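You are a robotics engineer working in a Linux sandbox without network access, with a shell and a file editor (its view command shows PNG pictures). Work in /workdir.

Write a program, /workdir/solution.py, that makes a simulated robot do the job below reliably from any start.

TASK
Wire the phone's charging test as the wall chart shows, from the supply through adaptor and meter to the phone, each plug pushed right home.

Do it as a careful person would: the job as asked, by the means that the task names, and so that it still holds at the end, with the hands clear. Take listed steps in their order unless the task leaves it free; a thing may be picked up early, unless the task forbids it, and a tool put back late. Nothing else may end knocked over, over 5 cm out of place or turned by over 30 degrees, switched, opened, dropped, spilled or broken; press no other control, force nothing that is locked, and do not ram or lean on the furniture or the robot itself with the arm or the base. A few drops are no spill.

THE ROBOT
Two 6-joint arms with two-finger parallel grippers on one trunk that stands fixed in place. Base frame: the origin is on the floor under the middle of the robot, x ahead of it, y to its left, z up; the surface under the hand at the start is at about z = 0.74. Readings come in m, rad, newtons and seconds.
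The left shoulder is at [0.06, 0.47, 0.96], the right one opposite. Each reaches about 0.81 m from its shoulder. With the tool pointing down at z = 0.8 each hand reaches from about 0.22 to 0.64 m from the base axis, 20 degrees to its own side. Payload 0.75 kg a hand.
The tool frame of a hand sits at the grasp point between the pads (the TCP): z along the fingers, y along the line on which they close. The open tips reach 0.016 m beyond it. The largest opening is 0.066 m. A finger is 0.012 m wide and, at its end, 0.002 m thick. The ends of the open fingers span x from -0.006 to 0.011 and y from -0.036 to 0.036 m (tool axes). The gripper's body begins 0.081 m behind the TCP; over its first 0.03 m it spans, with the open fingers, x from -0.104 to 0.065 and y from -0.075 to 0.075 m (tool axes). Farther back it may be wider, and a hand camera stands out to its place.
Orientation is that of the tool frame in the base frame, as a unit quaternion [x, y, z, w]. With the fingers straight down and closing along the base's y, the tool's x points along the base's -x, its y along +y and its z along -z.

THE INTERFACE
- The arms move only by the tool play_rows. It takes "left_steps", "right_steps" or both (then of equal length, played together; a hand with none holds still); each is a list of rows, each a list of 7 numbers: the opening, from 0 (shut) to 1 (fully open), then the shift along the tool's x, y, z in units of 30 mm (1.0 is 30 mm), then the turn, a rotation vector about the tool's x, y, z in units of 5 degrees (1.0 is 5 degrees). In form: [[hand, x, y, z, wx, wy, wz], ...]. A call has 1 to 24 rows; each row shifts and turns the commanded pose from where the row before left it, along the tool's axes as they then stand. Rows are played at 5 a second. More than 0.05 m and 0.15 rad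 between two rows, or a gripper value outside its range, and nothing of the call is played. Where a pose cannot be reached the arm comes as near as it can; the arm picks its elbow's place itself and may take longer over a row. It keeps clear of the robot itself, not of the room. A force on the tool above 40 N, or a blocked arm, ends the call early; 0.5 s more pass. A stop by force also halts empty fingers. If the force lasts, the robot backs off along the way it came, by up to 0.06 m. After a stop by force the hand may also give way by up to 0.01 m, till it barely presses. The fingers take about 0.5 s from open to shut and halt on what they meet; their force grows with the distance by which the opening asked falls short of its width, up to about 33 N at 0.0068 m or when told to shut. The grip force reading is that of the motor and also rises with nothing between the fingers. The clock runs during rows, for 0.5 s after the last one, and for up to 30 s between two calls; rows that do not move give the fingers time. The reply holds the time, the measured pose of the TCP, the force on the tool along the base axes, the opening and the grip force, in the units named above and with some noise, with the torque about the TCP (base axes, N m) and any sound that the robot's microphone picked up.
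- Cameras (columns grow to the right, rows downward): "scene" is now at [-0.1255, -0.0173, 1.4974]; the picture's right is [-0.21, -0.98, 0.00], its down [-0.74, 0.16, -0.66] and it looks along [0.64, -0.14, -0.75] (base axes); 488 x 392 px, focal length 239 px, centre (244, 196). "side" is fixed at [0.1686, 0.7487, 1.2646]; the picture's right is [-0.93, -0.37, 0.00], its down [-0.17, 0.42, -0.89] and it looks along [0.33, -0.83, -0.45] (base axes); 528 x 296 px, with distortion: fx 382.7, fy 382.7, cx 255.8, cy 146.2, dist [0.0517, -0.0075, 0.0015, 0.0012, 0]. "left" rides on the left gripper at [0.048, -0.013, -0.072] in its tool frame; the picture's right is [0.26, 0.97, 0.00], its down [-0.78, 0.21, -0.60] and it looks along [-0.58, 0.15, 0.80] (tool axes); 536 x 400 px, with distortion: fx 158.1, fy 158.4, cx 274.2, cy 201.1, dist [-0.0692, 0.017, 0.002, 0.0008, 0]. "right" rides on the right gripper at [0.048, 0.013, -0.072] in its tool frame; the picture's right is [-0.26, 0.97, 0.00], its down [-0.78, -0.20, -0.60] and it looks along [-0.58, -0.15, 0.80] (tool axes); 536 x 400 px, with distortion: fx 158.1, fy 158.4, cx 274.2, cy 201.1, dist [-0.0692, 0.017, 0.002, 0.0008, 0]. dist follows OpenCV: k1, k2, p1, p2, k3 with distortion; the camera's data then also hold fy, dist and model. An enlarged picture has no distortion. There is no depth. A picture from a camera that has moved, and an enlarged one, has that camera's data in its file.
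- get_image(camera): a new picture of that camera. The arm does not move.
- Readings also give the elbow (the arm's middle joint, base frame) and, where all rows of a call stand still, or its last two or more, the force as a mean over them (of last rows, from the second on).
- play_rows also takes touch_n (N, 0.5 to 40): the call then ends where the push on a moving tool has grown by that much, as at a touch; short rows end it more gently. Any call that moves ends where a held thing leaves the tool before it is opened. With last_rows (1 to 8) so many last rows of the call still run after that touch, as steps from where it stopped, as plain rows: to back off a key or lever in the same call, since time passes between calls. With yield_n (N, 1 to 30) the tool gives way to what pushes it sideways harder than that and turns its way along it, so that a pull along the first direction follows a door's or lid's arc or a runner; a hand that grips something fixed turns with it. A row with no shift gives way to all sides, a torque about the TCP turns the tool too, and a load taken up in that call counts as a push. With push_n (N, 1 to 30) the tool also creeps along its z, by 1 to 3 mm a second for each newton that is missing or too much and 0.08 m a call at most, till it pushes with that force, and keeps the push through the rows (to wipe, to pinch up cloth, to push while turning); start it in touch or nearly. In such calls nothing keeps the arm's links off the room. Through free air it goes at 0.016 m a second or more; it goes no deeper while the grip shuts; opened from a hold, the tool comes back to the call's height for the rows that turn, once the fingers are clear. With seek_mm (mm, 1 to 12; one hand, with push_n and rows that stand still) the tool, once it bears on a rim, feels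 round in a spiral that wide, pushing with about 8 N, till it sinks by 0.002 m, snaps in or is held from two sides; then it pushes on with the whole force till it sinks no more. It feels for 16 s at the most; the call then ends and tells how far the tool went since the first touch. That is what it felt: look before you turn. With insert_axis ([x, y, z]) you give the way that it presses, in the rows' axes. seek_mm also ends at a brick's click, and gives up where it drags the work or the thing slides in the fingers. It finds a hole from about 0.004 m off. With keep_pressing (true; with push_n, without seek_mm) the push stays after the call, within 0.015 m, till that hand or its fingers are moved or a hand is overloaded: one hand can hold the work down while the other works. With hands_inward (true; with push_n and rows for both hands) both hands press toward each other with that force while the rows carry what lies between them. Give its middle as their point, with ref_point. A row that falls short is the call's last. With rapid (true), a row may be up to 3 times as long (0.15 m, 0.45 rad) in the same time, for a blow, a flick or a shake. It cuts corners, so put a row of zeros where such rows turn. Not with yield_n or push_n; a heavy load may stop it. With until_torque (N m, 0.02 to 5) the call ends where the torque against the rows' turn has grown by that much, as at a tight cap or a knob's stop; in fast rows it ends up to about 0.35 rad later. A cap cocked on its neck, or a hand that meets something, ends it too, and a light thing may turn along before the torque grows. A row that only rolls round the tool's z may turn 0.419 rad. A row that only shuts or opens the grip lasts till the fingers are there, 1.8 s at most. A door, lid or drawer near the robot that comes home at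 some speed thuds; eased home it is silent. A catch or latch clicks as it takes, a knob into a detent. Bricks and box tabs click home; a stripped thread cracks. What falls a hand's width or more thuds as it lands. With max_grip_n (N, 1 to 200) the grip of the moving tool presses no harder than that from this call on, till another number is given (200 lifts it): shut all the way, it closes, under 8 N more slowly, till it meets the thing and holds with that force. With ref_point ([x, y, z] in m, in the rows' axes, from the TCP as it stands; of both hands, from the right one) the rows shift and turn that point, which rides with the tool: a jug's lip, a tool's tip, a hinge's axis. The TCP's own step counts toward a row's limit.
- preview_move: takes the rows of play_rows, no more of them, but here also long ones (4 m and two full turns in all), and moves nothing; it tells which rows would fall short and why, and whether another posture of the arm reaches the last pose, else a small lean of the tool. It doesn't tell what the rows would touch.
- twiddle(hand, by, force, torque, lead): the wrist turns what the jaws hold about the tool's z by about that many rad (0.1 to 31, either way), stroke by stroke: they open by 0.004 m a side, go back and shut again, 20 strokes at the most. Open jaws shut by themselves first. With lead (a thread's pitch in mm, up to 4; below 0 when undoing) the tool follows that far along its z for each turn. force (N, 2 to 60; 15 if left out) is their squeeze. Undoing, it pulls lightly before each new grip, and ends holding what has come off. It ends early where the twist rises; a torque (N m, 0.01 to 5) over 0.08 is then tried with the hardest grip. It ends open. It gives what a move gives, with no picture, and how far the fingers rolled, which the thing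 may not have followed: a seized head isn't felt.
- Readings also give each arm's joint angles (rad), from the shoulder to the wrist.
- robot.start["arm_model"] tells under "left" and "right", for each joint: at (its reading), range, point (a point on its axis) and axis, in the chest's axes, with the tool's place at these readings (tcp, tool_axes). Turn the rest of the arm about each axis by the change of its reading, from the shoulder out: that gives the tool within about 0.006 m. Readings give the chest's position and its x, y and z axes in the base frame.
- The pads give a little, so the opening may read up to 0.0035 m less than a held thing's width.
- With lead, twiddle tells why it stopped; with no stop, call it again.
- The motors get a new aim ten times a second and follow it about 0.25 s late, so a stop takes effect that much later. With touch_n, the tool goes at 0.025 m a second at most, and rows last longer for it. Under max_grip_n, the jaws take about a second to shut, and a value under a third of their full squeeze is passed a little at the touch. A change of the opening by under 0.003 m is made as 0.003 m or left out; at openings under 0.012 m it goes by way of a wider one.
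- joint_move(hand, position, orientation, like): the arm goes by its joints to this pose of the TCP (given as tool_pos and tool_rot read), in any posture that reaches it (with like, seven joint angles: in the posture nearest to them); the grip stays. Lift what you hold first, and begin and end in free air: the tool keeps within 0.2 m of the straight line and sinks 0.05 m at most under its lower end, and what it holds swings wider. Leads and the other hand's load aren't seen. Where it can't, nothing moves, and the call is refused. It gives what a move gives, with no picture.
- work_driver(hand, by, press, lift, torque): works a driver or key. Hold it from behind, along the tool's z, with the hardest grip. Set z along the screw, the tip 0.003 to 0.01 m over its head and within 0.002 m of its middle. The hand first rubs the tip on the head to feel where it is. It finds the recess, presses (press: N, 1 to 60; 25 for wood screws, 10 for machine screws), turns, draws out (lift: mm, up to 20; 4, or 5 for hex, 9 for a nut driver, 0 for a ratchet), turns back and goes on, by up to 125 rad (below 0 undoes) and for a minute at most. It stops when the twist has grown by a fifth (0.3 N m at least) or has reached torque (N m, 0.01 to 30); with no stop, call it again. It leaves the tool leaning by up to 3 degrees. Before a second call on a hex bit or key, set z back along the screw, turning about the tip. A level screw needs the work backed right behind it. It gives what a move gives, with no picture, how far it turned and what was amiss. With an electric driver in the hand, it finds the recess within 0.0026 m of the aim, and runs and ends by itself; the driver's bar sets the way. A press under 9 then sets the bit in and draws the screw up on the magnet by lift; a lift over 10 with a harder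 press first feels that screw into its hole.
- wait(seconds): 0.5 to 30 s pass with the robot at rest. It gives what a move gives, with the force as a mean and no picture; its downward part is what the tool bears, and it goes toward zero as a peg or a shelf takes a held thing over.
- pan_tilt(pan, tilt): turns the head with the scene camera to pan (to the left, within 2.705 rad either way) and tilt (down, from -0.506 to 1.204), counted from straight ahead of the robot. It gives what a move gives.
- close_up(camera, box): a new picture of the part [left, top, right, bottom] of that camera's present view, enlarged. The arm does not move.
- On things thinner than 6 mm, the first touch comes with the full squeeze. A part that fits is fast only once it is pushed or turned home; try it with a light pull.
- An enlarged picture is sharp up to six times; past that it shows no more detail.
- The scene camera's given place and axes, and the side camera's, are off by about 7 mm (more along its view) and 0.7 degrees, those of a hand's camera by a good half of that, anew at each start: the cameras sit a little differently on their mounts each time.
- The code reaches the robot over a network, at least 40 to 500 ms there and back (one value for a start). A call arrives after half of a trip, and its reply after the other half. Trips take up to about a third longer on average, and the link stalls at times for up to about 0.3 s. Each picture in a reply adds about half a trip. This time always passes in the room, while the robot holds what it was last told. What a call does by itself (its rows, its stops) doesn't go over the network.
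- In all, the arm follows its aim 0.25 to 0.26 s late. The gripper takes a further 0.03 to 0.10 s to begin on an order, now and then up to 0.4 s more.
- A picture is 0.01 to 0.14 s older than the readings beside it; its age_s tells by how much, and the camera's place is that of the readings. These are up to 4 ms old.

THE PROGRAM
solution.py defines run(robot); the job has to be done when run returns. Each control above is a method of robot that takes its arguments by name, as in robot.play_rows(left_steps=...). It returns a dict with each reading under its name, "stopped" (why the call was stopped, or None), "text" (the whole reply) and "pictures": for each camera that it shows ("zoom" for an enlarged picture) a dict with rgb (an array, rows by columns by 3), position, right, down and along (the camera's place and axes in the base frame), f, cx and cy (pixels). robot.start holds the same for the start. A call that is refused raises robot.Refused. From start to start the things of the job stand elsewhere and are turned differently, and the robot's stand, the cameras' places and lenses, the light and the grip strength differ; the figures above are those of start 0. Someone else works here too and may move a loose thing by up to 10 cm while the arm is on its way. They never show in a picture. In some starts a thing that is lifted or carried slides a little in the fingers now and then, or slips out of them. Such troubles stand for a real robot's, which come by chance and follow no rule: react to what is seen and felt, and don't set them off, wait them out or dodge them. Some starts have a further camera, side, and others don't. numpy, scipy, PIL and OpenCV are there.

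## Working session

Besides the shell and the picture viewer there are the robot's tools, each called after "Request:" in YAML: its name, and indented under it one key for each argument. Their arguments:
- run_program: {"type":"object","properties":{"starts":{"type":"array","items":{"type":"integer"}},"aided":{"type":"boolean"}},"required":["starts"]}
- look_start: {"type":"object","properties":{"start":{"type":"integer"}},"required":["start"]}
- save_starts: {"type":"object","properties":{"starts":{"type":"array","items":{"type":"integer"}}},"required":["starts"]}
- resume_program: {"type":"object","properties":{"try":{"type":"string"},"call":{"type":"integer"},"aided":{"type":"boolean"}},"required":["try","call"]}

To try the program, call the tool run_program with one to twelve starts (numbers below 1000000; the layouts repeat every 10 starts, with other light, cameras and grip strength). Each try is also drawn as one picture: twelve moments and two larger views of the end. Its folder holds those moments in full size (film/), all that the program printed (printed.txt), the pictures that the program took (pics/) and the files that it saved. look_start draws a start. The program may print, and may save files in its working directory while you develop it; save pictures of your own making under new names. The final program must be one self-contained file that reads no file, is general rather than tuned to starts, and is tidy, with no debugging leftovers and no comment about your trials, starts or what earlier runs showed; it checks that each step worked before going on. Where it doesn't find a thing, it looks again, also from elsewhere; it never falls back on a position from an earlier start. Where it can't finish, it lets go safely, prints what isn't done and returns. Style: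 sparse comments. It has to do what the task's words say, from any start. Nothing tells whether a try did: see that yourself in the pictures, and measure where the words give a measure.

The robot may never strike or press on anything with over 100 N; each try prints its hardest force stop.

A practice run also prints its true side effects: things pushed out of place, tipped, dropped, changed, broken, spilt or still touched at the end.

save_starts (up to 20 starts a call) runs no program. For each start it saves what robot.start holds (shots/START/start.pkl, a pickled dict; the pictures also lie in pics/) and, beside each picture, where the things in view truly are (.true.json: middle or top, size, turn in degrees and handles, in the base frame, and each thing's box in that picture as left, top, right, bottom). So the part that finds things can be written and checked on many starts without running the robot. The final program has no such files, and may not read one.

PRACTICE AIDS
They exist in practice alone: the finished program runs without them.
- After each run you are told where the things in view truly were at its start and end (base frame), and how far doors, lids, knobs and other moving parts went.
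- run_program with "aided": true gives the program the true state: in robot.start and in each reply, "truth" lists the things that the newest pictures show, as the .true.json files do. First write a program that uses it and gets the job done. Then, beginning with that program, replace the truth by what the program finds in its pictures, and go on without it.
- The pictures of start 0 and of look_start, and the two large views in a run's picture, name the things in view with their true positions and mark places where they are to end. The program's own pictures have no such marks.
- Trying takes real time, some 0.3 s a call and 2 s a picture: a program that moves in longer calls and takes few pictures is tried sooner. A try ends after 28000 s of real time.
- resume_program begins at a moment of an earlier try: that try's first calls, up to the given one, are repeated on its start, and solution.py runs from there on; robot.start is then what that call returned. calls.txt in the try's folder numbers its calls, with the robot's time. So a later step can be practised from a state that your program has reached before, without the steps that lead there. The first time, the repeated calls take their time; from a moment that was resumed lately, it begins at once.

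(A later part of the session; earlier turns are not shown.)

```bash
cd /workdir/dev; cat p5_see.py p9_dbg.py
```

```text
# ---------------------------------------------------------------- looking

PAINTS = {"mat": [MAT, (115, 66, 22), (62, 35, 12)], "black": [(45, 44, 40), (30, 25, 20)],
          "red": [(176, 48, 36), (100, 24, 16)], "white": [(215, 215, 215), (135, 130, 125)],
          "green": [(50, 140, 70), (34, 100, 56), (16, 50, 22)], "blue": [(55, 100, 180), BLUE],
          "yellow": [(220, 185, 30), YELLOW], "bench": [(67, 120, 92)]}
HUES = np.array([[0.2, 0.2, 0.2], [1, -1, 0], [0, 1, -1]], np.float32)


def paint_share(view, paint):
    """For each pixel, how surely it has this colour; the mat sets the white balance."""
    hues, mat = view.tone @ HUES.T, tone(MAT) @ HUES.T
    on_mat = np.all(np.abs(hues - mat) < (0.6, 0.22, 0.4), -1)
    if on_mat.mean() > 0.03:
        hues = hues + (mat - np.percentile(hues[on_mat], 50, axis=0)).astype(np.float32)
    near = {name: sum(np.exp(-np.sum((hues - tone(shade) @ HUES.T) ** 2, -1) / 0.1) for shade in shades)
            for name, shades in PAINTS.items()}
    return near[paint] / (sum(near.values()) + 1e-3) * (view.hidden == 0)


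class Camera:
    def __init__(self, robot, name, arm=None):
        self.robot, self.name, self.arm = robot, name, arm
        self.wide = View(robot.start["pictures"][name])
        self.mount = inv(arm.pose) @ self.wide.pose if arm else self.wide.pose

    @property
    def pose(self):
        return self.arm.pose @ self.mount if self.arm else self.mount

    def zoom(self, point, half):
        """An enlarged view round a point; `half` is the tangent of half its width."""
        size = self.wide.size
        extent = np.minimum(half * self.wide.f[0] * size / size[0], size / 2)
        middle = np.clip(self.wide.pixels(carry(inv(self.pose), point)), extent, size - extent)
        reply = self.robot.close_up(camera=self.name, box=np.r_[middle - extent, middle + extent].tolist())
        view = View(reply["pictures"]["zoom"])
        view.pose = self.pose
        return view

    def view_of(self, point, radius):
        return self.hide_fingers(self.zoom(point, radius / np.linalg.norm(point - self.pose[:3, 3])))

    def hide_fingers(self, view):
        for body in Fingers(self.arm.gap).bodies if self.arm else []:
            view.hide(carry(inv(self.mount), body), 0.006)
        return view


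def plug_stencil(plug, yaw, cell):
    """Weights that sum to about 1.3 over a plug seen from above and to far less over a cord or a patch."""
    grid = np.arange(-24, 25) * cell
    x, y = np.moveaxis(np.stack(np.meshgrid(grid, grid, indexing="ij"), -1) @ rot(yaw * Z)[:2, :2], -1, 0)
    ahead, aside = np.abs(x) - plug.length / 2, np.abs(y) - plug.width / 2
    outside = np.maximum(ahead, aside)
    zones = ((1, outside < 0),
             (-1, (outside > 5 * MM) & (outside < 10 * MM) & ((x > -plug.length / 2) | (np.abs(y) > 7 * MM))),
             (0.3, (x < 0) & (ahead > 3 * MM) & (ahead < 13 * MM) & (np.abs(y) < 2.3 * MM)),
             (-0.3, (x > 0) & (ahead > 5 * MM) & (ahead < 13 * MM) & (np.abs(y) < 3 * MM)))
    return sum(weight * zone / zone.sum() for weight, zone in zones).astype(np.float32)


def plug_guesses(view, colour, plug, middle, reach, allowed, count=4):
    """Level poses, within reach of middle, at which something of the plug's colour and shape lies."""
    cell = 1.4 * MM
    grid = np.arange(-reach - 0.03, reach + 0.03, cell)
    places = plane(middle[0] + grid, middle[1] + grid, middle[2])
    uv = view.pixels(carry(inv(view.pose), places))
    share = (sample(paint_share(view, colour), uv) * view.sees(uv, 1)).astype(np.float32)
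    yaws = np.arange(-180, 180, 12) * DEG
    scores = np.array([cv2.filter2D(share, -1, plug_stencil(plug, yaw, cell)) for yaw in yaws])
    best = scores.max(0) * allowed(places)
    peaks = np.argwhere((best >= cv2.dilate(best, np.ones((15, 15), np.uint8))) & (best > 0.5))
    guesses = []
    for i, j in sorted(peaks, key=lambda k: -best[tuple(k)])[:count]:
        centre = pose(places[i, j], rot(yaws[scores[:, i, j].argmax()] * Z))
        guesses.append((best[i, j], centre @ pose(plug.length / 2 * X)))
    return guesses


def find_plug(view, colour, plug, guess, doubt, turns):
    """Fits the plug's outline to its colour, then all its edges to the picture, from each of the turns (degrees)."""
    blot = copy.copy(view)
    blot.tone = np.dstack([cv2.GaussianBlur(paint_share(view, colour), (0, 0), 1.0).astype(np.float32)] * 3)
    fits = []
    for turn in turns:
        start = guess @ GRIP_POINT @ pose(axes=rot(np.multiply(turn, DEG))) @ inv(GRIP_POINT)
        rough = search([blot], Blot(plug), start, doubt, 2, (20, 12, 8, 5, 3))
        fits += [Fit([view], plug, rough.pose, doubt, reaches) for reaches in (COARSE, COARSE[2:])]
        best = max(fits, key=lambda fit: fit.merit)
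        if best.support()[0] > 0.84:
            break
    return best


def find_device(view, device, guess, doubt, tries=5, reaches=(6, 4, 3, 2, 1.5)):
    return search([view], device, inv(view.pose) @ guess, block_diag(doubt, device.size_doubt), tries, reaches)


def heading(T):
    return np.arctan2(T[1, 0], T[0, 0])


def levelled(T, height):
    return pose((T[0, 3], T[1, 3], height), rot(heading(T) * Z))


import pickle as _pk, time as _time, os as _os
np.set_printoptions(precision=2, suppress=True, linewidth=200)
_S = dict(n=0, k=0, log=open("log.txt", "w") if _os.path.basename(_os.getcwd()) != "workdir" else open("/tmp/log.txt", "w"), clock=0, calls=[])


def _fmt(x):
    if isinstance(x, (float, np.floating)):
        return "%.3g" % x
    if isinstance(x, np.ndarray) and x.dtype.kind == "f":
        big = np.abs(x).max() if x.size else 0
        return "[" + " ".join(("%.1f" if big > 3.5 else "%.2f" if big > 0.8 else "%.3f") % v for v in x.ravel()) + "]"
    if isinstance(x, (tuple, list)):
        return "(" + " ".join(_fmt(v) for v in x) + ")"
    return str(x)


def note(*a):
    print("[%d]" % _S["n"], *[_fmt(x) for x in a], file=_S["log"], flush=True)


def record(arm, reply, q, expected):
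    _S["calls"].append(dict(n=_S["n"], side=arm.side, aim=arm.aim, q=q, expected=expected, way=arm.way, sag=arm.sag, command=arm.command, stopped=reply["stopped"],
                            **{k: np.array(reply[arm.side + "_" + k]) for k in ("wrist_force", "wrist_torque", "tool_pos", "tool_rot", "opening")}))
    _pk.dump(_S["calls"], open("moves.pkl", "wb"))


def sketch(name, view, fit, *a):
    _S["k"] += 1
    note("#%d" % _S["k"], name, fit and fit.support(), *a)
    im = (255 * (view.rgb[..., ::-1] / 255.0) ** 0.75).astype(np.uint8)
    im = np.ascontiguousarray(np.where(view.hidden[..., None] > 0, (im * 0.85 + np.array([30, 0, 20])).astype(np.uint8), im))
    if fit:
        for u, g in zip(np.vstack([v.pixels(at) for v, at in fit.drawn] + [np.zeros((0, 2))]), fit.agreement):
            if np.abs(u).max() < 3000:
                cv2.circle(im, (int(u[0] * 8), int(u[1] * 8)), 6, (255, 255, 0) if g > 0.35 else (255, 0, 255), -1, cv2.LINE_AA, 3)
    cv2.imwrite("s%03d_%s.jpg" % (_S["k"], name), im, [cv2.IMWRITE_JPEG_QUALITY, 88])


class watch:
    def __init__(self, robot):
        self._r, self.start, self.Refused = robot, robot.start, robot.Refused

    def __getattr__(self, name):
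        def call(**kw):
            r = getattr(self._r, name)(**kw)
            _S["n"] += 1
            _S["clock"] = r.get("clock", _S["clock"])
            extra = [l for l in r["text"].split("\n") if l and not l.startswith(("left", "right", "chest", "head", "clock", "stops so far"))]
            if extra and name in ("play_rows", "joint_move", "wait"):
                note("TEXT", extra)
            return r
        return call
```

```bash
cd /workdir/dev; cat p6_hand.py
```

```text
# ---------------------------------------------------------------- a hand with its camera

PAD = MM * np.array([3.7, 0, 15.5])
ROLLS = ((0, 0, 0), (22, 0, 0), (-22, 0, 0), (45, 0, 0))
SLIPS = ((0, 0, 0), (0, 20, 0), (0, -20, 0), (25, 0, 0), (-25, 0, 0))


def hold(pitch, flip=0.0):
    """Where a plug lies in the tool's frame when it is taken with the fingers at this pitch."""
    axes = tool_axes(pitch, flip)
    return inv(GRIP_POINT @ pose(-axes @ PAD, axes))


class Hand(Arm):
    """Poses here are as the joints read them, which is up to some centimetres and degrees off the truth.
    So every aim is taken from the hand's own camera."""

    def __init__(self, robot, side):
        super().__init__(robot, side)
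        self.camera = Camera(robot, side, self)
        self.off_place, self.off_axes = np.zeros(3), np.eye(3)
        self.step = self.plug = self.held = self.place = None

    def reading(self, tool):
        """What the joints are expected to read when the tool truly has this pose."""
        return pose(tool[:3, 3] + self.off_place, self.off_axes @ tool[:3, :3])

    def stand_over(self, x, y, pitch=0.0):
        self.jump(self.posture_for(pose((x, y, 0.94), tool_axes(pitch)), (0.8, 0.4, 1.4, 0, 1.3, 0.8)))

    def calibrate(self):
        """Finds how the camera sits on the hand from where it sees the finger tips."""
        camera = self.camera
        for x, y in ((0.33, 0.16), (0.30, 0.22), (0.34, 0.10), (0.28, 0.14)):
            self.stand_over(x, self.sign * y)
            self.grip(0.04)
            view = camera.zoom(carry(self.pose, PAD), 0.45)
            fit = search([view], Fingers(self.gap), inv(camera.mount), spread(4, 0.4, camera.mount), 8, COARSE)
            sketch("fingers", view, fit, fit.state)  #dbg
            if fit.support()[0] > 0.5:
                camera.mount = inv(fit.pose)
                break
        self.jump(self.rest)

    # ---- picking up and putting down

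    def sight(self, view, guess, depth):
        """The fit of a loose plug whose distance from the camera may be off by depth."""
        along_view = np.r_[depth * unit(carry(inv(guess), view.pose[:3, 3])), 0, 0, 0]
        doubt = np.c_[spread(3, (7, 6, 8), GRIP_POINT), along_view]
        return find_plug(view, self.step.colour, self.plug, inv(view.pose) @ guess, doubt, ROLLS)

    def to_grasp(self, view, fit, expected):
        """The pose by which to take a sighted plug. A rolled test plug is left to the fingers to set straight."""
        sketch("sight", view, fit, fit and ((view.pose @ fit.pose)[:3, 3] - expected[:3, 3]) / MM, fit and rotvec(inv(expected) @ view.pose @ fit.pose) / DEG)  #dbg
        if fit is None or fit.support()[0] < 0.6:
            raise Setback("the plug is not where it was")
        seen = view.pose @ fit.pose
        if seen[:3, 0] @ expected[:3, 0] < np.cos(30 * DEG) or abs(seen[2, 3] - expected[2, 3]) > 0.03:
            raise Setback("the plug has moved")
        _, aside, up = seen[:3, :3].T @ self.off_axes[:, 2]
        roll, most = np.arctan2(aside, up), (6 if self.plug is TEST else 25) * DEG
        return seen @ pose(axes=rot((np.clip(roll, -most, most) - roll) * X))

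    def grasp(self, step, place, held, posture):
        """Takes the plug that the head camera has seen at place."""
        camera, plug = self.camera, step.plug
        self.step, self.plug, self.opening = step, plug, plug.width + 0.016
        lying = self.reading(place @ inv(held)) @ held
        hover = self.posture_for(shifted(lying @ pose(-0.012 * X) @ inv(held), 0.06 * Z), posture)
        self.jump(np.r_[self.rest[:3], hover[3:]])
        self.follow(self.sweep(hover, self.forward(hover)[0][:3, 3] + (-0.04, 0, 0.14)), 0.035)

        view = camera.hide_fingers(camera.zoom(lying[:3, 3], 0.6))
        guesses = plug_guesses(view, step.colour, plug, lying[:3, 3], 0.035, lambda places: True, 2)
        fits = [self.sight(view, guess, 10 * MM) for _, guess in guesses if guess[:3, 0] @ lying[:3, 0] > 0.7]
        if all(fit.support()[0] < 0.75 for fit in fits):
            fits.append(self.sight(view, lying, 10 * MM))
        lying = self.to_grasp(view, max(fits, key=lambda fit: fit.merit), lying)
        self.go(lying @ pose((-0.004, 0, 0.032)) @ inv(held))
        for _ in range(4):
            self.arrive(lying @ pose(0.015 * Z) @ inv(held), -Z, 0.015)
            view = camera.hide_fingers(camera.zoom(carry(lying, -0.015 * X), 0.42))
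            lying = self.to_grasp(view, self.sight(view, lying, 4 * MM), lying)
            off = step_of(inv(lying) @ self.pose @ held)
            note("PREGRASP", off[:3] / MM, off[3:] / DEG)  #dbg
            if np.abs(off[:2]).max() < 3 * MM and np.abs(off[3:]).max() < 5 * DEG:
                break
        self.go(lying @ pose(-0.5 * MM * Z) @ inv(held), pace=0.006)
        self.grip(0)
        note("gap", self.gap / MM, self.force)  #dbg
        if not -2.8 * MM < self.gap - plug.width < 1.6 * MM:
            raise Setback("the fingers have not closed on the plug")
        self.held, self.off_place = held, self.pose[:3, 3] - (place @ inv(held))[:3, 3]

    def lift(self):
        self.go(shifted(self.pose, (-0.005, 0, 0.03)), pace=0.01)

    def lay(self, place, posture):
        goal = self.reading(place @ inv(self.held))
        self.follow(self.sweep(self.posture_for(shifted(goal, 0.03 * Z), posture)), 0.015)
        self.go(shifted(goal, 2 * MM * Z), pace=0.006)

    def let_go(self):
        """Opens, draws back along the fingers and leaves the scene."""
        self.held = None
        for height in (0.13, 0.06, 0.2):
            try:
                self.grip(max(self.opening, self.gap + 0.012))
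                if self.pose[2, 3] < TABLE + 0.12:
                    self.follow([self.solve(self.pose @ pose((-0.005, 0, -0.03)), self.q, strict=False)], 0.02)
                above = np.minimum(self.pose[:3, 3] + (-0.04, 0, height), (1, 1, 1.1))
                return self.follow(self.sweep(np.r_[self.rest[:3], self.q[3:]], above), 0.035)
            except Setback as setback:
                print(setback)

    def see_held(self, view=None):
        """Finds how the plug lies in the fingers; it may have slid or turned."""
        plug, mount, fresh = self.plug, self.camera.mount, view is None
        view = view or self.camera.zoom(carry(self.pose, PAD), 0.45)
        if self.gap < plug.width - 3 * MM:
            self.held = None
            raise Setback("the plug has slipped out")
        fingers = [Solid(body) for body in Fingers(self.gap).bodies[:2]]
        plug.screen = lambda points: np.any([body.hides(carry(mount, points), mount[:3, 3]) for body in fingers], 0)
        start, fits = inv(mount) @ self.held, []
        if not fresh:
            doubt = spread((0.7, 0.2, 0.4), (0.5, 2, 0.5), GRIP_POINT)
            fits = [Fit([view], plug, start, doubt, reaches) for reaches in ((1.5, 1.2, 1.2), (6, 4, 2, 1.2))]
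        if all(fit.support()[0] < 0.74 for fit in fits):
            fits.append(search([view], plug, start, spread((3, 0.5, 2), (1.5, 7, 2), GRIP_POINT), 5, COARSE))
        fit = max(fits, key=lambda fit: fit.score)
        if fit.support()[0] < 0.74:
            other = find_plug(view, self.step.colour, plug, start, spread((5, 1, 3), (6, 9, 2), GRIP_POINT), SLIPS)
            fit = other if other.merit > fit.merit + 4 else fit
        plug.screen = None
        change = step_of(inv(self.held) @ mount @ fit.pose)  #dbg
        sketch("held", view, fit, change[:3] / MM, change[3:] / DEG)  #dbg
        if fit.support()[0] < 0.6:
            raise Setback("the plug does not lie well in the fingers")
        self.held = mount @ fit.pose

    # ---- plugging in

    @property
    def socket(self):
        return self.place @ self.step.mouth

    def tool_for(self, depth, aside=(0, 0), socket=None):
        """The tool's pose with the pin's tip so deep in the socket."""
        socket = self.socket if socket is None else socket
        return socket @ pose((depth - self.plug.pin, *aside)) @ inv(self.held)

    def look(self, mm=1.2, deg=0.3):
        """Finds plug and device in one picture. Gives the shift and turn of the pin's tip from the socket's mouth."""
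        camera, plug, device, far = self.camera, self.plug, self.step.device, mm > 4
        view = camera.zoom(carry(self.socket, 0.01 * Z), 0.75) if far else camera.zoom(carry(self.pose, PAD + 0.01 * X), 0.55)
        self.see_held(view)
        camera.hide_fingers(view)
        for part in (plug.body, plug.sleeve, plug.cord, plug.metal):
            view.hide(carry(inv(camera.mount) @ self.held, part.corners), 0.004)
        fit = find_device(view, device, self.place, spread(mm, deg, self.step.mouth), 8 if far else 3, COARSE if far else COARSE[1:])
        change = step_of(inv(self.socket) @ view.pose @ fit.pose @ self.step.mouth)  #dbg
        sketch("device", view, fit, change[:3] / MM, change[3:] / DEG, fit.support(self.step.label), fit.size / MM)  #dbg
        if fit.support()[0] < 0.3:
            raise Setback("the %s is not seen from the hand" % device.name)
        self.place = view.pose @ fit.pose
        off = step_of(inv(self.socket) @ self.pose @ self.held @ pose(plug.pin * X))
        note("OFF", off[:3] / MM, off[3:] / DEG, self.force)  #dbg
        return off

    def bring(self, posture):
        """Carries the plug to a place before the socket."""
        truly = self.place = self.step.device.pose
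        tool = self.tool_for(-0.04, (0, 0.07))
        self.place = self.reading(tool) @ inv(tool) @ truly
        self.follow(self.sweep(self.posture_for(self.reading(tool), posture), self.pose[:3, 3] + (-0.008, 0, 0.045)), 0.02)
        self.look(12, 3)
        self.go(self.tool_for(-0.035))
        self.arrive(self.tool_for(-0.018), self.socket[:3, 0])
        self.look(3, 1.5)
        tool = truly @ inv(self.place) @ self.pose
        self.off_place, self.off_axes = self.pose[:3, 3] - tool[:3, 3], self.pose[:3, :3] @ tool[:3, :3].T

    def tap(self, socket, depth, newtons):
        """Draws back, then goes straight to this depth and presses. Gives the way that each joint was going."""
        goal = self.tool_for(depth, socket=socket)
        start, end = self.posture_for(self.tool_for(min(depth, 0) - 6 * MM, socket=socket)), self.posture_for(goal)
        way = np.sign(end - start)
        back, ahead = self.sag - way * self.FRICTION, self.sag + way * self.FRICTION
        run_up = way * np.maximum(0.4 * np.abs(end - start), self.FRICTION)
        aims = [(self.aim + start + back) / 2, start + back, start - run_up + back, start - run_up + back,
                start - run_up / 2 + ahead, start + ahead]
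        aims += [start + (end - start) * share + ahead for share in (0.25, 0.5, 0.7, 0.85, 0.95, 1)]
        if newtons:
            aims += [self.pressing(goal, newtons * share * socket[:3, 0], self.held[:3, 3], way) for share in (0.3, 0.7, 1)]
        if not self.play(aims, None if newtons else end):
            raise Setback("the %s hand met something" % self.side)
        return way

    def push_home(self, off):
        """Pushes along the pin, harder step by step, until the plug snaps in."""
        axis, pin = self.socket[:3, 0], self.plug.pin
        way = np.sign(np.linalg.solve(self.forward(self.q)[1], np.r_[axis, 0, 0, 0]))
        self.robot.snapped = False
        for newtons in (8, 11, 14, 17, 20, 23, 26, 29):
            through = self.ease_to(self.pressing(self.tool_for(min(off[0] + 3 * MM, pin + MM)), newtons * axis, self.held[:3, 3], way))
            note("PUSH", newtons)  #dbg
            off = self.look()
            astray = np.abs(off[1:3]).max() > 2.5 * MM or (newtons >= 11 and off[0] < 1.3 * MM)
            if self.robot.snapped or astray or not through or abs(self.force @ axis) > 36:
                break
        self.relax()
        return off[0] > pin - 3 * MM if self.robot.snapped else off[0] > pin - 0.5 * MM and newtons > 20 and not astray

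    def plug_in(self, can_finish):
        """The pin's tip sticks where it lands and the joints scatter by more than the socket's play,
        so the plug is tapped against the socket, with an aim that averages the misses, until it enters."""
        aimed, touching = self.socket, False
        for count in range(1, 25):
            if not can_finish():
                raise Setback("the plug has shifted too far in the fingers")
            depth = 2 * MM if touching else -3.5 * MM
            commanded = self.tool_for(depth, socket=aimed)
            self.tap(aimed, depth, 5 * touching)
            note("TAP", touching)  #dbg
            off = self.look(1.2, 0.3 if touching else 0.5)
            miss = step_of(inv(aimed) @ commanded @ inv(self.pose) @ self.socket)
            if touching:
                entered = off[0] > 1.8 * MM and np.abs(off[1:3]).max() < 2 * MM
                if (entered or np.all(np.abs(off[1:3] - (0, 0.2 * MM)) < self.plug.play)) and self.push_home(off):
                    return
                sight = unit(carry(inv(self.socket), self.camera.pose[:3, 3]))
                landed = off[:3] - sight * np.clip(off[0] - 0.3 * MM, -MM, 2.5 * MM) / sight[0]
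                miss[:3] = max(-landed[0], 0) - 0.1 * MM, *(miss[1:3] + off[1:3] - landed[1:])
            aimed = aimed @ nudge(miss * max(1 / count, 0.4))
            touching = touching or (count > 1 and np.abs(off[1:3]).max() < 2.5 * MM)
        raise Setback("the plug does not go in")

    def press_in(self):
        """Pushes home a plug that was taken where it sat in its socket."""
        self.place = self.pose @ self.held @ pose(2 * MM * X) @ inv(self.step.mouth)
        return self.push_home(self.look(4, 1.5))
```

```bash
cd /workdir/dev; cat p7_job.py; cat p8*.py
```

```text
# ---------------------------------------------------------------- the job

WIRING = [("black", TEST, "supply", "-"), ("black", TEST, "adaptor", "-"),
          ("red", TEST, "supply", "+"), ("red", TEST, "adaptor", "+"),
          ("white", WIDE, "adaptor", "OUT"), ("white", NARROW, "meter", "IN"),
          ("green", WIDE, "meter", "OUT"), ("green", NARROW, "phone", "IN")]
TRIES = 8
DECK_FRONT, DECK_TOP = 0.18, 0.83
HAND = np.array([(x, y, z) for x in np.linspace(-0.104, 0.065, 12) for y in np.linspace(-0.075, 0.075, 9)
                 for z in (-0.081, -0.111)] + [(0.05, y, z) for y in (-0.04, 0.04) for z in (-0.06, -0.15, -0.2)])
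Plan = namedtuple("Plan", "cost hand lying held first target last")


class Step:
    """One plug and the socket that it belongs in."""

    def __init__(self, colour, plug, device, label):
        self.colour, self.plug, self.device, self.label = colour, plug, device, label
        self.mouth, self.done, self.tries = pose(device.sockets[label]), False, 0

    @property
    def socket(self):
        return self.device.pose @ self.mouth

    def __str__(self):
        return "%s %s plug into %s %s" % (self.colour, self.plug.kind, self.device.name, self.label)


class Job:
    def __init__(self, robot):
        self.robot = robot
        self.hands = [Hand(robot, "left"), Hand(robot, "right")]
        self.scene = Camera(robot, "scene")
        self.devices = {device.name: device for device in make_devices()}
        self.steps = [Step(colour, plug, self.devices[name], label) for colour, plug, name, label in WIRING]

    # ---- getting ready

    def get_ready(self):
        for pan, tilt in ((0.0, 0.8), (0.12, 0.9), (-0.12, 0.7), (0.0, 0.95)):
            try:
                for hand in self.hands:
                    hand.jump(hand.rest)
                self.survey(pan, tilt)
                for hand in self.hands:
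                    hand.calibrate()
                return True
            except Setback as setback:
                note("SETBACK", setback)  #dbg
                print(setback)
        return False

    def survey(self, pan, tilt):
        """Finds the devices with the head camera, and levels that camera by the adaptor."""
        self.robot.pan_tilt(pan=pan, tilt=tilt)
        wide = View(self.robot.get_image(camera="scene")["pictures"]["scene"])
        self.scene.mount = wide.pose
        grid = plane(np.arange(0.3, 0.8, 0.004), np.arange(-0.6, 0.6, 0.004), TABLE + 0.05)
        blue = cv2.blur(sample(paint_share(wide, "blue"), wide.pixels(carry(inv(wide.pose), grid))), (38, 30))
        row = pose(grid[blue >= 0.97 * blue.max()].mean(0) - (0.035, 0, 0.05))
        doubt = spread((20, 12, 0), (0, 0, 4))
        for name, aside in (("adaptor", 0), ("meter", -0.194), ("supply", 0.19), ("phone", -0.358)):
            device, guess = self.devices[name], row @ pose(aside * Y)
            view = self.scene.zoom(carry(guess, (0.04, 0, 0.05)), 0.19)
            loose = np.hstack([doubt, spread((4, 4, 6), 0.5, inv(guess) @ view.pose) * (name == "adaptor")])
            fit = find_device(view, device, guess, loose, 8, (10, 8, 6, 4, 3, 2, 1.5))
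            sketch(name, view, fit, (view.pose @ fit.pose)[:3, 3], guess[:3, 3], fit.size)  #dbg
            if fit.support()[0] < 0.35:
                raise Setback("the %s is not found" % name)
            device.pose = levelled(view.pose @ fit.pose, TABLE)
            if name == "adaptor":
                self.scene.mount = device.pose @ inv(fit.pose)
                row, doubt = device.pose, spread((6, 8, 1), (0.2, 0.2, 1))
        device.resize(fit.size)

    # ---- finding plugs

    def on_open_table(self, places, eye):
        """Leaves out the deck, the devices and the plugs that are in."""
        free = places[..., 0] > DECK_FRONT + 0.03
        for device in self.devices.values():
            local = carry(inv(device.pose), places)
            free &= (local[..., 0] < (0.005 if device.name == "phone" else -0.004)) | (np.abs(local[..., 1]) > device.high[1] + 0.05)
            free &= local[..., 0] < 0.06
        raised = places + (eye - places) * (TABLE + SOCKET_HEIGHT - places[..., 2:]) / (eye[2] - places[..., 2:])
        for step in self.steps:
            local = carry(inv(step.socket), raised)
            free &= (local[..., 0] < -0.045) | (np.abs(local[..., 1]) > 0.012) | (not step.done)
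        return free

    def spot(self, step, camera):
        """The poses of the loose plugs that suit this step."""
        kinds = [TEST] if step.plug is TEST else [WIDE, NARROW]
        middle = np.array([0.36, step.socket[1, 3], TABLE + step.plug.height / 2])

        def guesses(view, near, reach, count):
            return plug_guesses(view, step.colour, kinds[-1], near, reach, lambda places: self.on_open_table(places, view.pose[:3, 3]), count)

        found = []
        for _, near in guesses(camera.view_of(middle, 0.33), middle, 0.36, 2 + (step.tries > 1) * 2):
            view = camera.view_of(near[:3, 3], 0.12)
            for score, guess in guesses(view, near[:3, 3], 0.02, 1):
                doubt = spread((3, 3, 4 if camera.arm else 1), (3, 3, 8), GRIP_POINT)
                fit, kind = max(((Fit([view], kind, inv(view.pose) @ guess, doubt, COARSE[2:]), kind) for kind in kinds),
                                key=lambda pair: pair[0].support()[0])
                sketch("spot", view, fit, round(score, 2), kind.kind, (view.pose @ fit.pose)[:3, 3], heading(view.pose @ fit.pose) / DEG)  #dbg
                if kind is step.plug and fit.support()[0] > 0.5 and score > 0.7:
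                    found.append(levelled(view.pose @ fit.pose, middle[2]))
        return found

    def find(self, step):
        """Looks with the head, then with a hand from above."""
        found = self.spot(step, self.scene)
        y = self.lead_middle(step)[1]
        for x, aside in ((0.36, 0.0), (0.36, 0.1), (0.36, -0.1)):
            if not found:
                hand = self.hands[int(y + aside < 0)]
                try:
                    hand.stand_over(x, y + aside, -15 * DEG)
                    found = self.spot(step, hand.camera)
                finally:
                    hand.jump(hand.rest)
        if not found:
            raise Setback("the plug is not found")
        return found

    def seated(self, step):
        """The pose of the plug that the head sees in this step's socket, or None."""
        view = self.scene.zoom(carry(step.socket, 0.01 * Z), 0.16)
        device = find_device(view, step.device, step.device.pose, spread(1.5, 0.2, step.mouth), 2)
        socket = device.pose @ step.mouth
        fit = find_plug(view, step.colour, step.plug, socket, spread((4, 0.5, 0.3), (1, 1, 1), GRIP_POINT), ROLLS[:1])
        middle = view.pixels(carry(fit.pose, np.outer(np.linspace(-0.9, -0.1, 9) * step.plug.length, X)))
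        painted = sample(paint_share(view, step.colour), middle).mean()
        sketch("seated", view, fit, painted, (inv(socket) @ fit.pose)[:3, 3] / MM, device.support())  #dbg
        return step.device.pose @ inv(device.pose) @ fit.pose if fit.support()[0] > 0.45 and painted > 0.5 else None

    def is_home(self, step):
        seated = self.seated(step)
        return seated is not None and (inv(step.socket) @ seated)[0, 3] > -3 * MM

    def lead_middle(self, step):
        return np.mean([carry(other.socket, -0.085 * X) for other in self.steps if other.colour == step.colour], 0)

    def free_places(self, step):
        """Bare places on the mat, before the lead's two sockets, at which to lay its plug."""
        middle = self.lead_middle(step)
        view, span = self.bare, np.arange(-40, 41) * 2.5 * MM
        grid = plane(middle[0] + span, middle[1] + span, TABLE + step.plug.height / 2)
        bare = cv2.blur(sample(paint_share(view, "mat"), view.pixels(carry(inv(view.pose), grid - 0.015 * X))), (17, 25))
        worth = bare - np.hypot(span[:, None] / 0.07, span / 0.13) ** 2
        peaks = np.argwhere(worth >= cv2.dilate(worth, np.ones((5, 5), np.uint8)))
        places = [grid[i, j] for i, j in sorted(peaks, key=lambda k: -worth[tuple(k)])[:2]] + [grid[40, 40]]
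        return [pose(place, step.socket[:3, :3]) for place in places]

    # ---- planning

    def clearance(self, tool, gap=0.03):
        """How far the hand is from the deck, the devices and the plugs that are in."""
        points = carry(tool, np.vstack([HAND] + Fingers(gap).bodies))
        boxes = [(device.pose, device.low, device.high) for device in self.devices.values()]
        boxes += [(step.socket, (-0.035, -0.006, -0.003), (0, 0.006, 0.003)) for step in self.steps if step.done]
        gaps = [np.maximum(points[:, 0] - DECK_FRONT, points[:, 2] - DECK_TOP).min()]
        for frame, low, high in boxes:
            local = carry(inv(frame), points)
            gaps.append(np.maximum(low - local, local - high).max(1).min())
        return min(gaps)

    @staticmethod
    def strain(arm, q):
        """Grows near the stretched arm, the straight wrist and the joints' limits."""
        margin = np.minimum(q - arm.limits[:, 0], arm.limits[:, 1] - q)[[1, 3, 4, 5]]
        return 4 * max(0, 1.1 - q[2]) ** 2 + 20 * max(0, 0.4 - abs(q[4])) ** 2 + 5 * np.sum(np.maximum(0, 0.6 - margin) ** 2)

    def onward(self, hand, first, tool):
        """Cost and posture for each way of going on from posture first to this pose of the tool."""
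        ways = []
        for last in hand.postures(hand.reading(tool)):
            a, b, c = (hand.forward(q)[0] for q in (first, (first + last) / 2, last))
            detour = np.linalg.norm([rotvec(inv(a) @ b), rotvec(inv(b) @ c), rotvec(inv(a) @ c)], axis=1) @ (1, 1, -1)
            if first[4] * last[4] > 0 and abs(last[4]) > 0.12 and detour < 0.8:
                ways.append((self.strain(hand, last) + 0.15 * abs(first[3] - last[3]) + 0.03 * abs(last[3]), last))
        return ways

    def plans(self, found, targets, holds, margin=0.0):
        """All ways of taking one of the plugs to one of the targets and by a margin farther."""
        plans = []
        for (cost, held), lying, target, hand in product(holds, found, targets, self.hands):
            grasp = lying @ inv(held)
            if self.clearance(grasp) > 5 * MM and self.clearance(target @ inv(held), 0.02) > 3 * MM:
                for first in hand.postures(hand.reading(grasp)):
                    start = cost + 0.5 * self.strain(hand, first) + np.linalg.norm(lying[:3, 3] - target[:3, 3])
                    plans += [Plan(start + more, hand, lying, held, first, target, last) for more, last
                              in self.onward(hand, first, target @ pose(margin * X) @ inv(held)) if abs(first[4]) > 0.12]
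        return sorted(plans, key=lambda plan: plan.cost)

    # ---- doing it

    def lay_out(self, step, found):
        """Takes an awkwardly lying plug any way that is possible and lays it straight."""
        holds = [(abs(pitch - 25) / 80 + 0.3 * flip, hold(pitch * DEG, flip * np.pi))
                 for pitch in (40, 25, 10, -5, -20) for flip in (0, 1)]
        plans = self.plans(found, self.free_places(step)[:1], holds) or self.plans(found, self.free_places(step)[1:], holds)
        if not plans:
            raise Setback("there is no way to take the plug")
        plan = plans[0]
        note("plan", plan.hand.side, "relay", plan.cost, plan.held[:3, 0], plan.first, plan.last, plan.target[:3, 3])  #dbg
        try:
            plan.hand.grasp(step, plan.lying, plan.held, plan.first)
            plan.hand.lift()
            plan.hand.lay(plan.target, plan.last)
        finally:
            plan.hand.let_go()

    def put_back(self, hand, step):
        """Lays a plug that has not gone in down on the mat."""
        hand.go(hand.pose @ hand.held @ pose(-(step.plug.pin + 0.01) * X) @ inv(hand.held), pace=0.004)
        for place in self.free_places(step):
            for _, posture in self.onward(hand, hand.q, place @ inv(hand.held)):
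                if self.clearance(place @ inv(hand.held)) > 5 * MM:
                    return hand.lay(place, posture)

    def connect(self, step):
        self.bare = self.scene.view_of(self.lead_middle(step), 0.2)
        seated = self.seated(step) if step.tries > 1 else None
        found = self.find(step) if seated is None else [seated]
        best = (40, 35, 45)[(step.tries - 1) % 3]
        holds = [(abs(pitch - best) / 40, hold(pitch * DEG)) for pitch in (40, 45, 35, 50, 30, 25)]
        plans = self.plans(found, [step.socket], holds, 0.012)
        if not plans:
            return self.lay_out(step, found)
        plan, hand = plans[0], plans[0].hand
        note("plan", hand.side, np.arcsin(plan.held[2, 0]) / DEG, plan.cost, plan.first, plan.last)  #dbg

        def can_finish():
            return self.clearance(step.socket @ inv(hand.held), hand.gap) > 0 and hand.held[2, 0] > np.sin(10 * DEG)

        try:
            hand.grasp(step, plan.lying, plan.held, plan.first)
            if seated is None:
                hand.lift()
                hand.see_held()
                hand.bring(plan.last)
                hand.plug_in(can_finish)
            else:
                hand.see_held()
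                if not hand.press_in():
                    hand.plug_in(can_finish)
        except Setback:
            if hand.held is not None:
                self.put_back(hand, step)
            raise
        finally:
            hand.let_go()
        step.done = self.is_home(step)

    def wire(self):
        """Works through the chart, then looks over all plugs and sees to any that has come loose."""
        for _ in range(3):
            for step in self.steps:
                while not step.done and step.tries < TRIES:
                    step.tries += 1
                    note("=====", step.colour, step.plug.kind, step.device.name, step.label)  #dbg
                    try:
                        self.connect(step)
                    except Setback as setback:
                        note("SETBACK", setback)  #dbg
                        print("%s: %s" % (step, setback))
            note("===== check")  #dbg
            loose = [step for step in self.steps if step.done and not self.is_home(step)]
            for step in loose:
                step.done = False
            if not loose:
                break


def run(robot):
    robot = watch(robot)  #dbg
    job = Job(Link(robot))
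    if job.get_ready():
        job.wire()
    left = [str(step) for step in job.steps if not step.done]
    print("Not done: " + "; ".join(left) if left else "All eight plugs are home.")cat: 'p8*.py': No such file or directory
```

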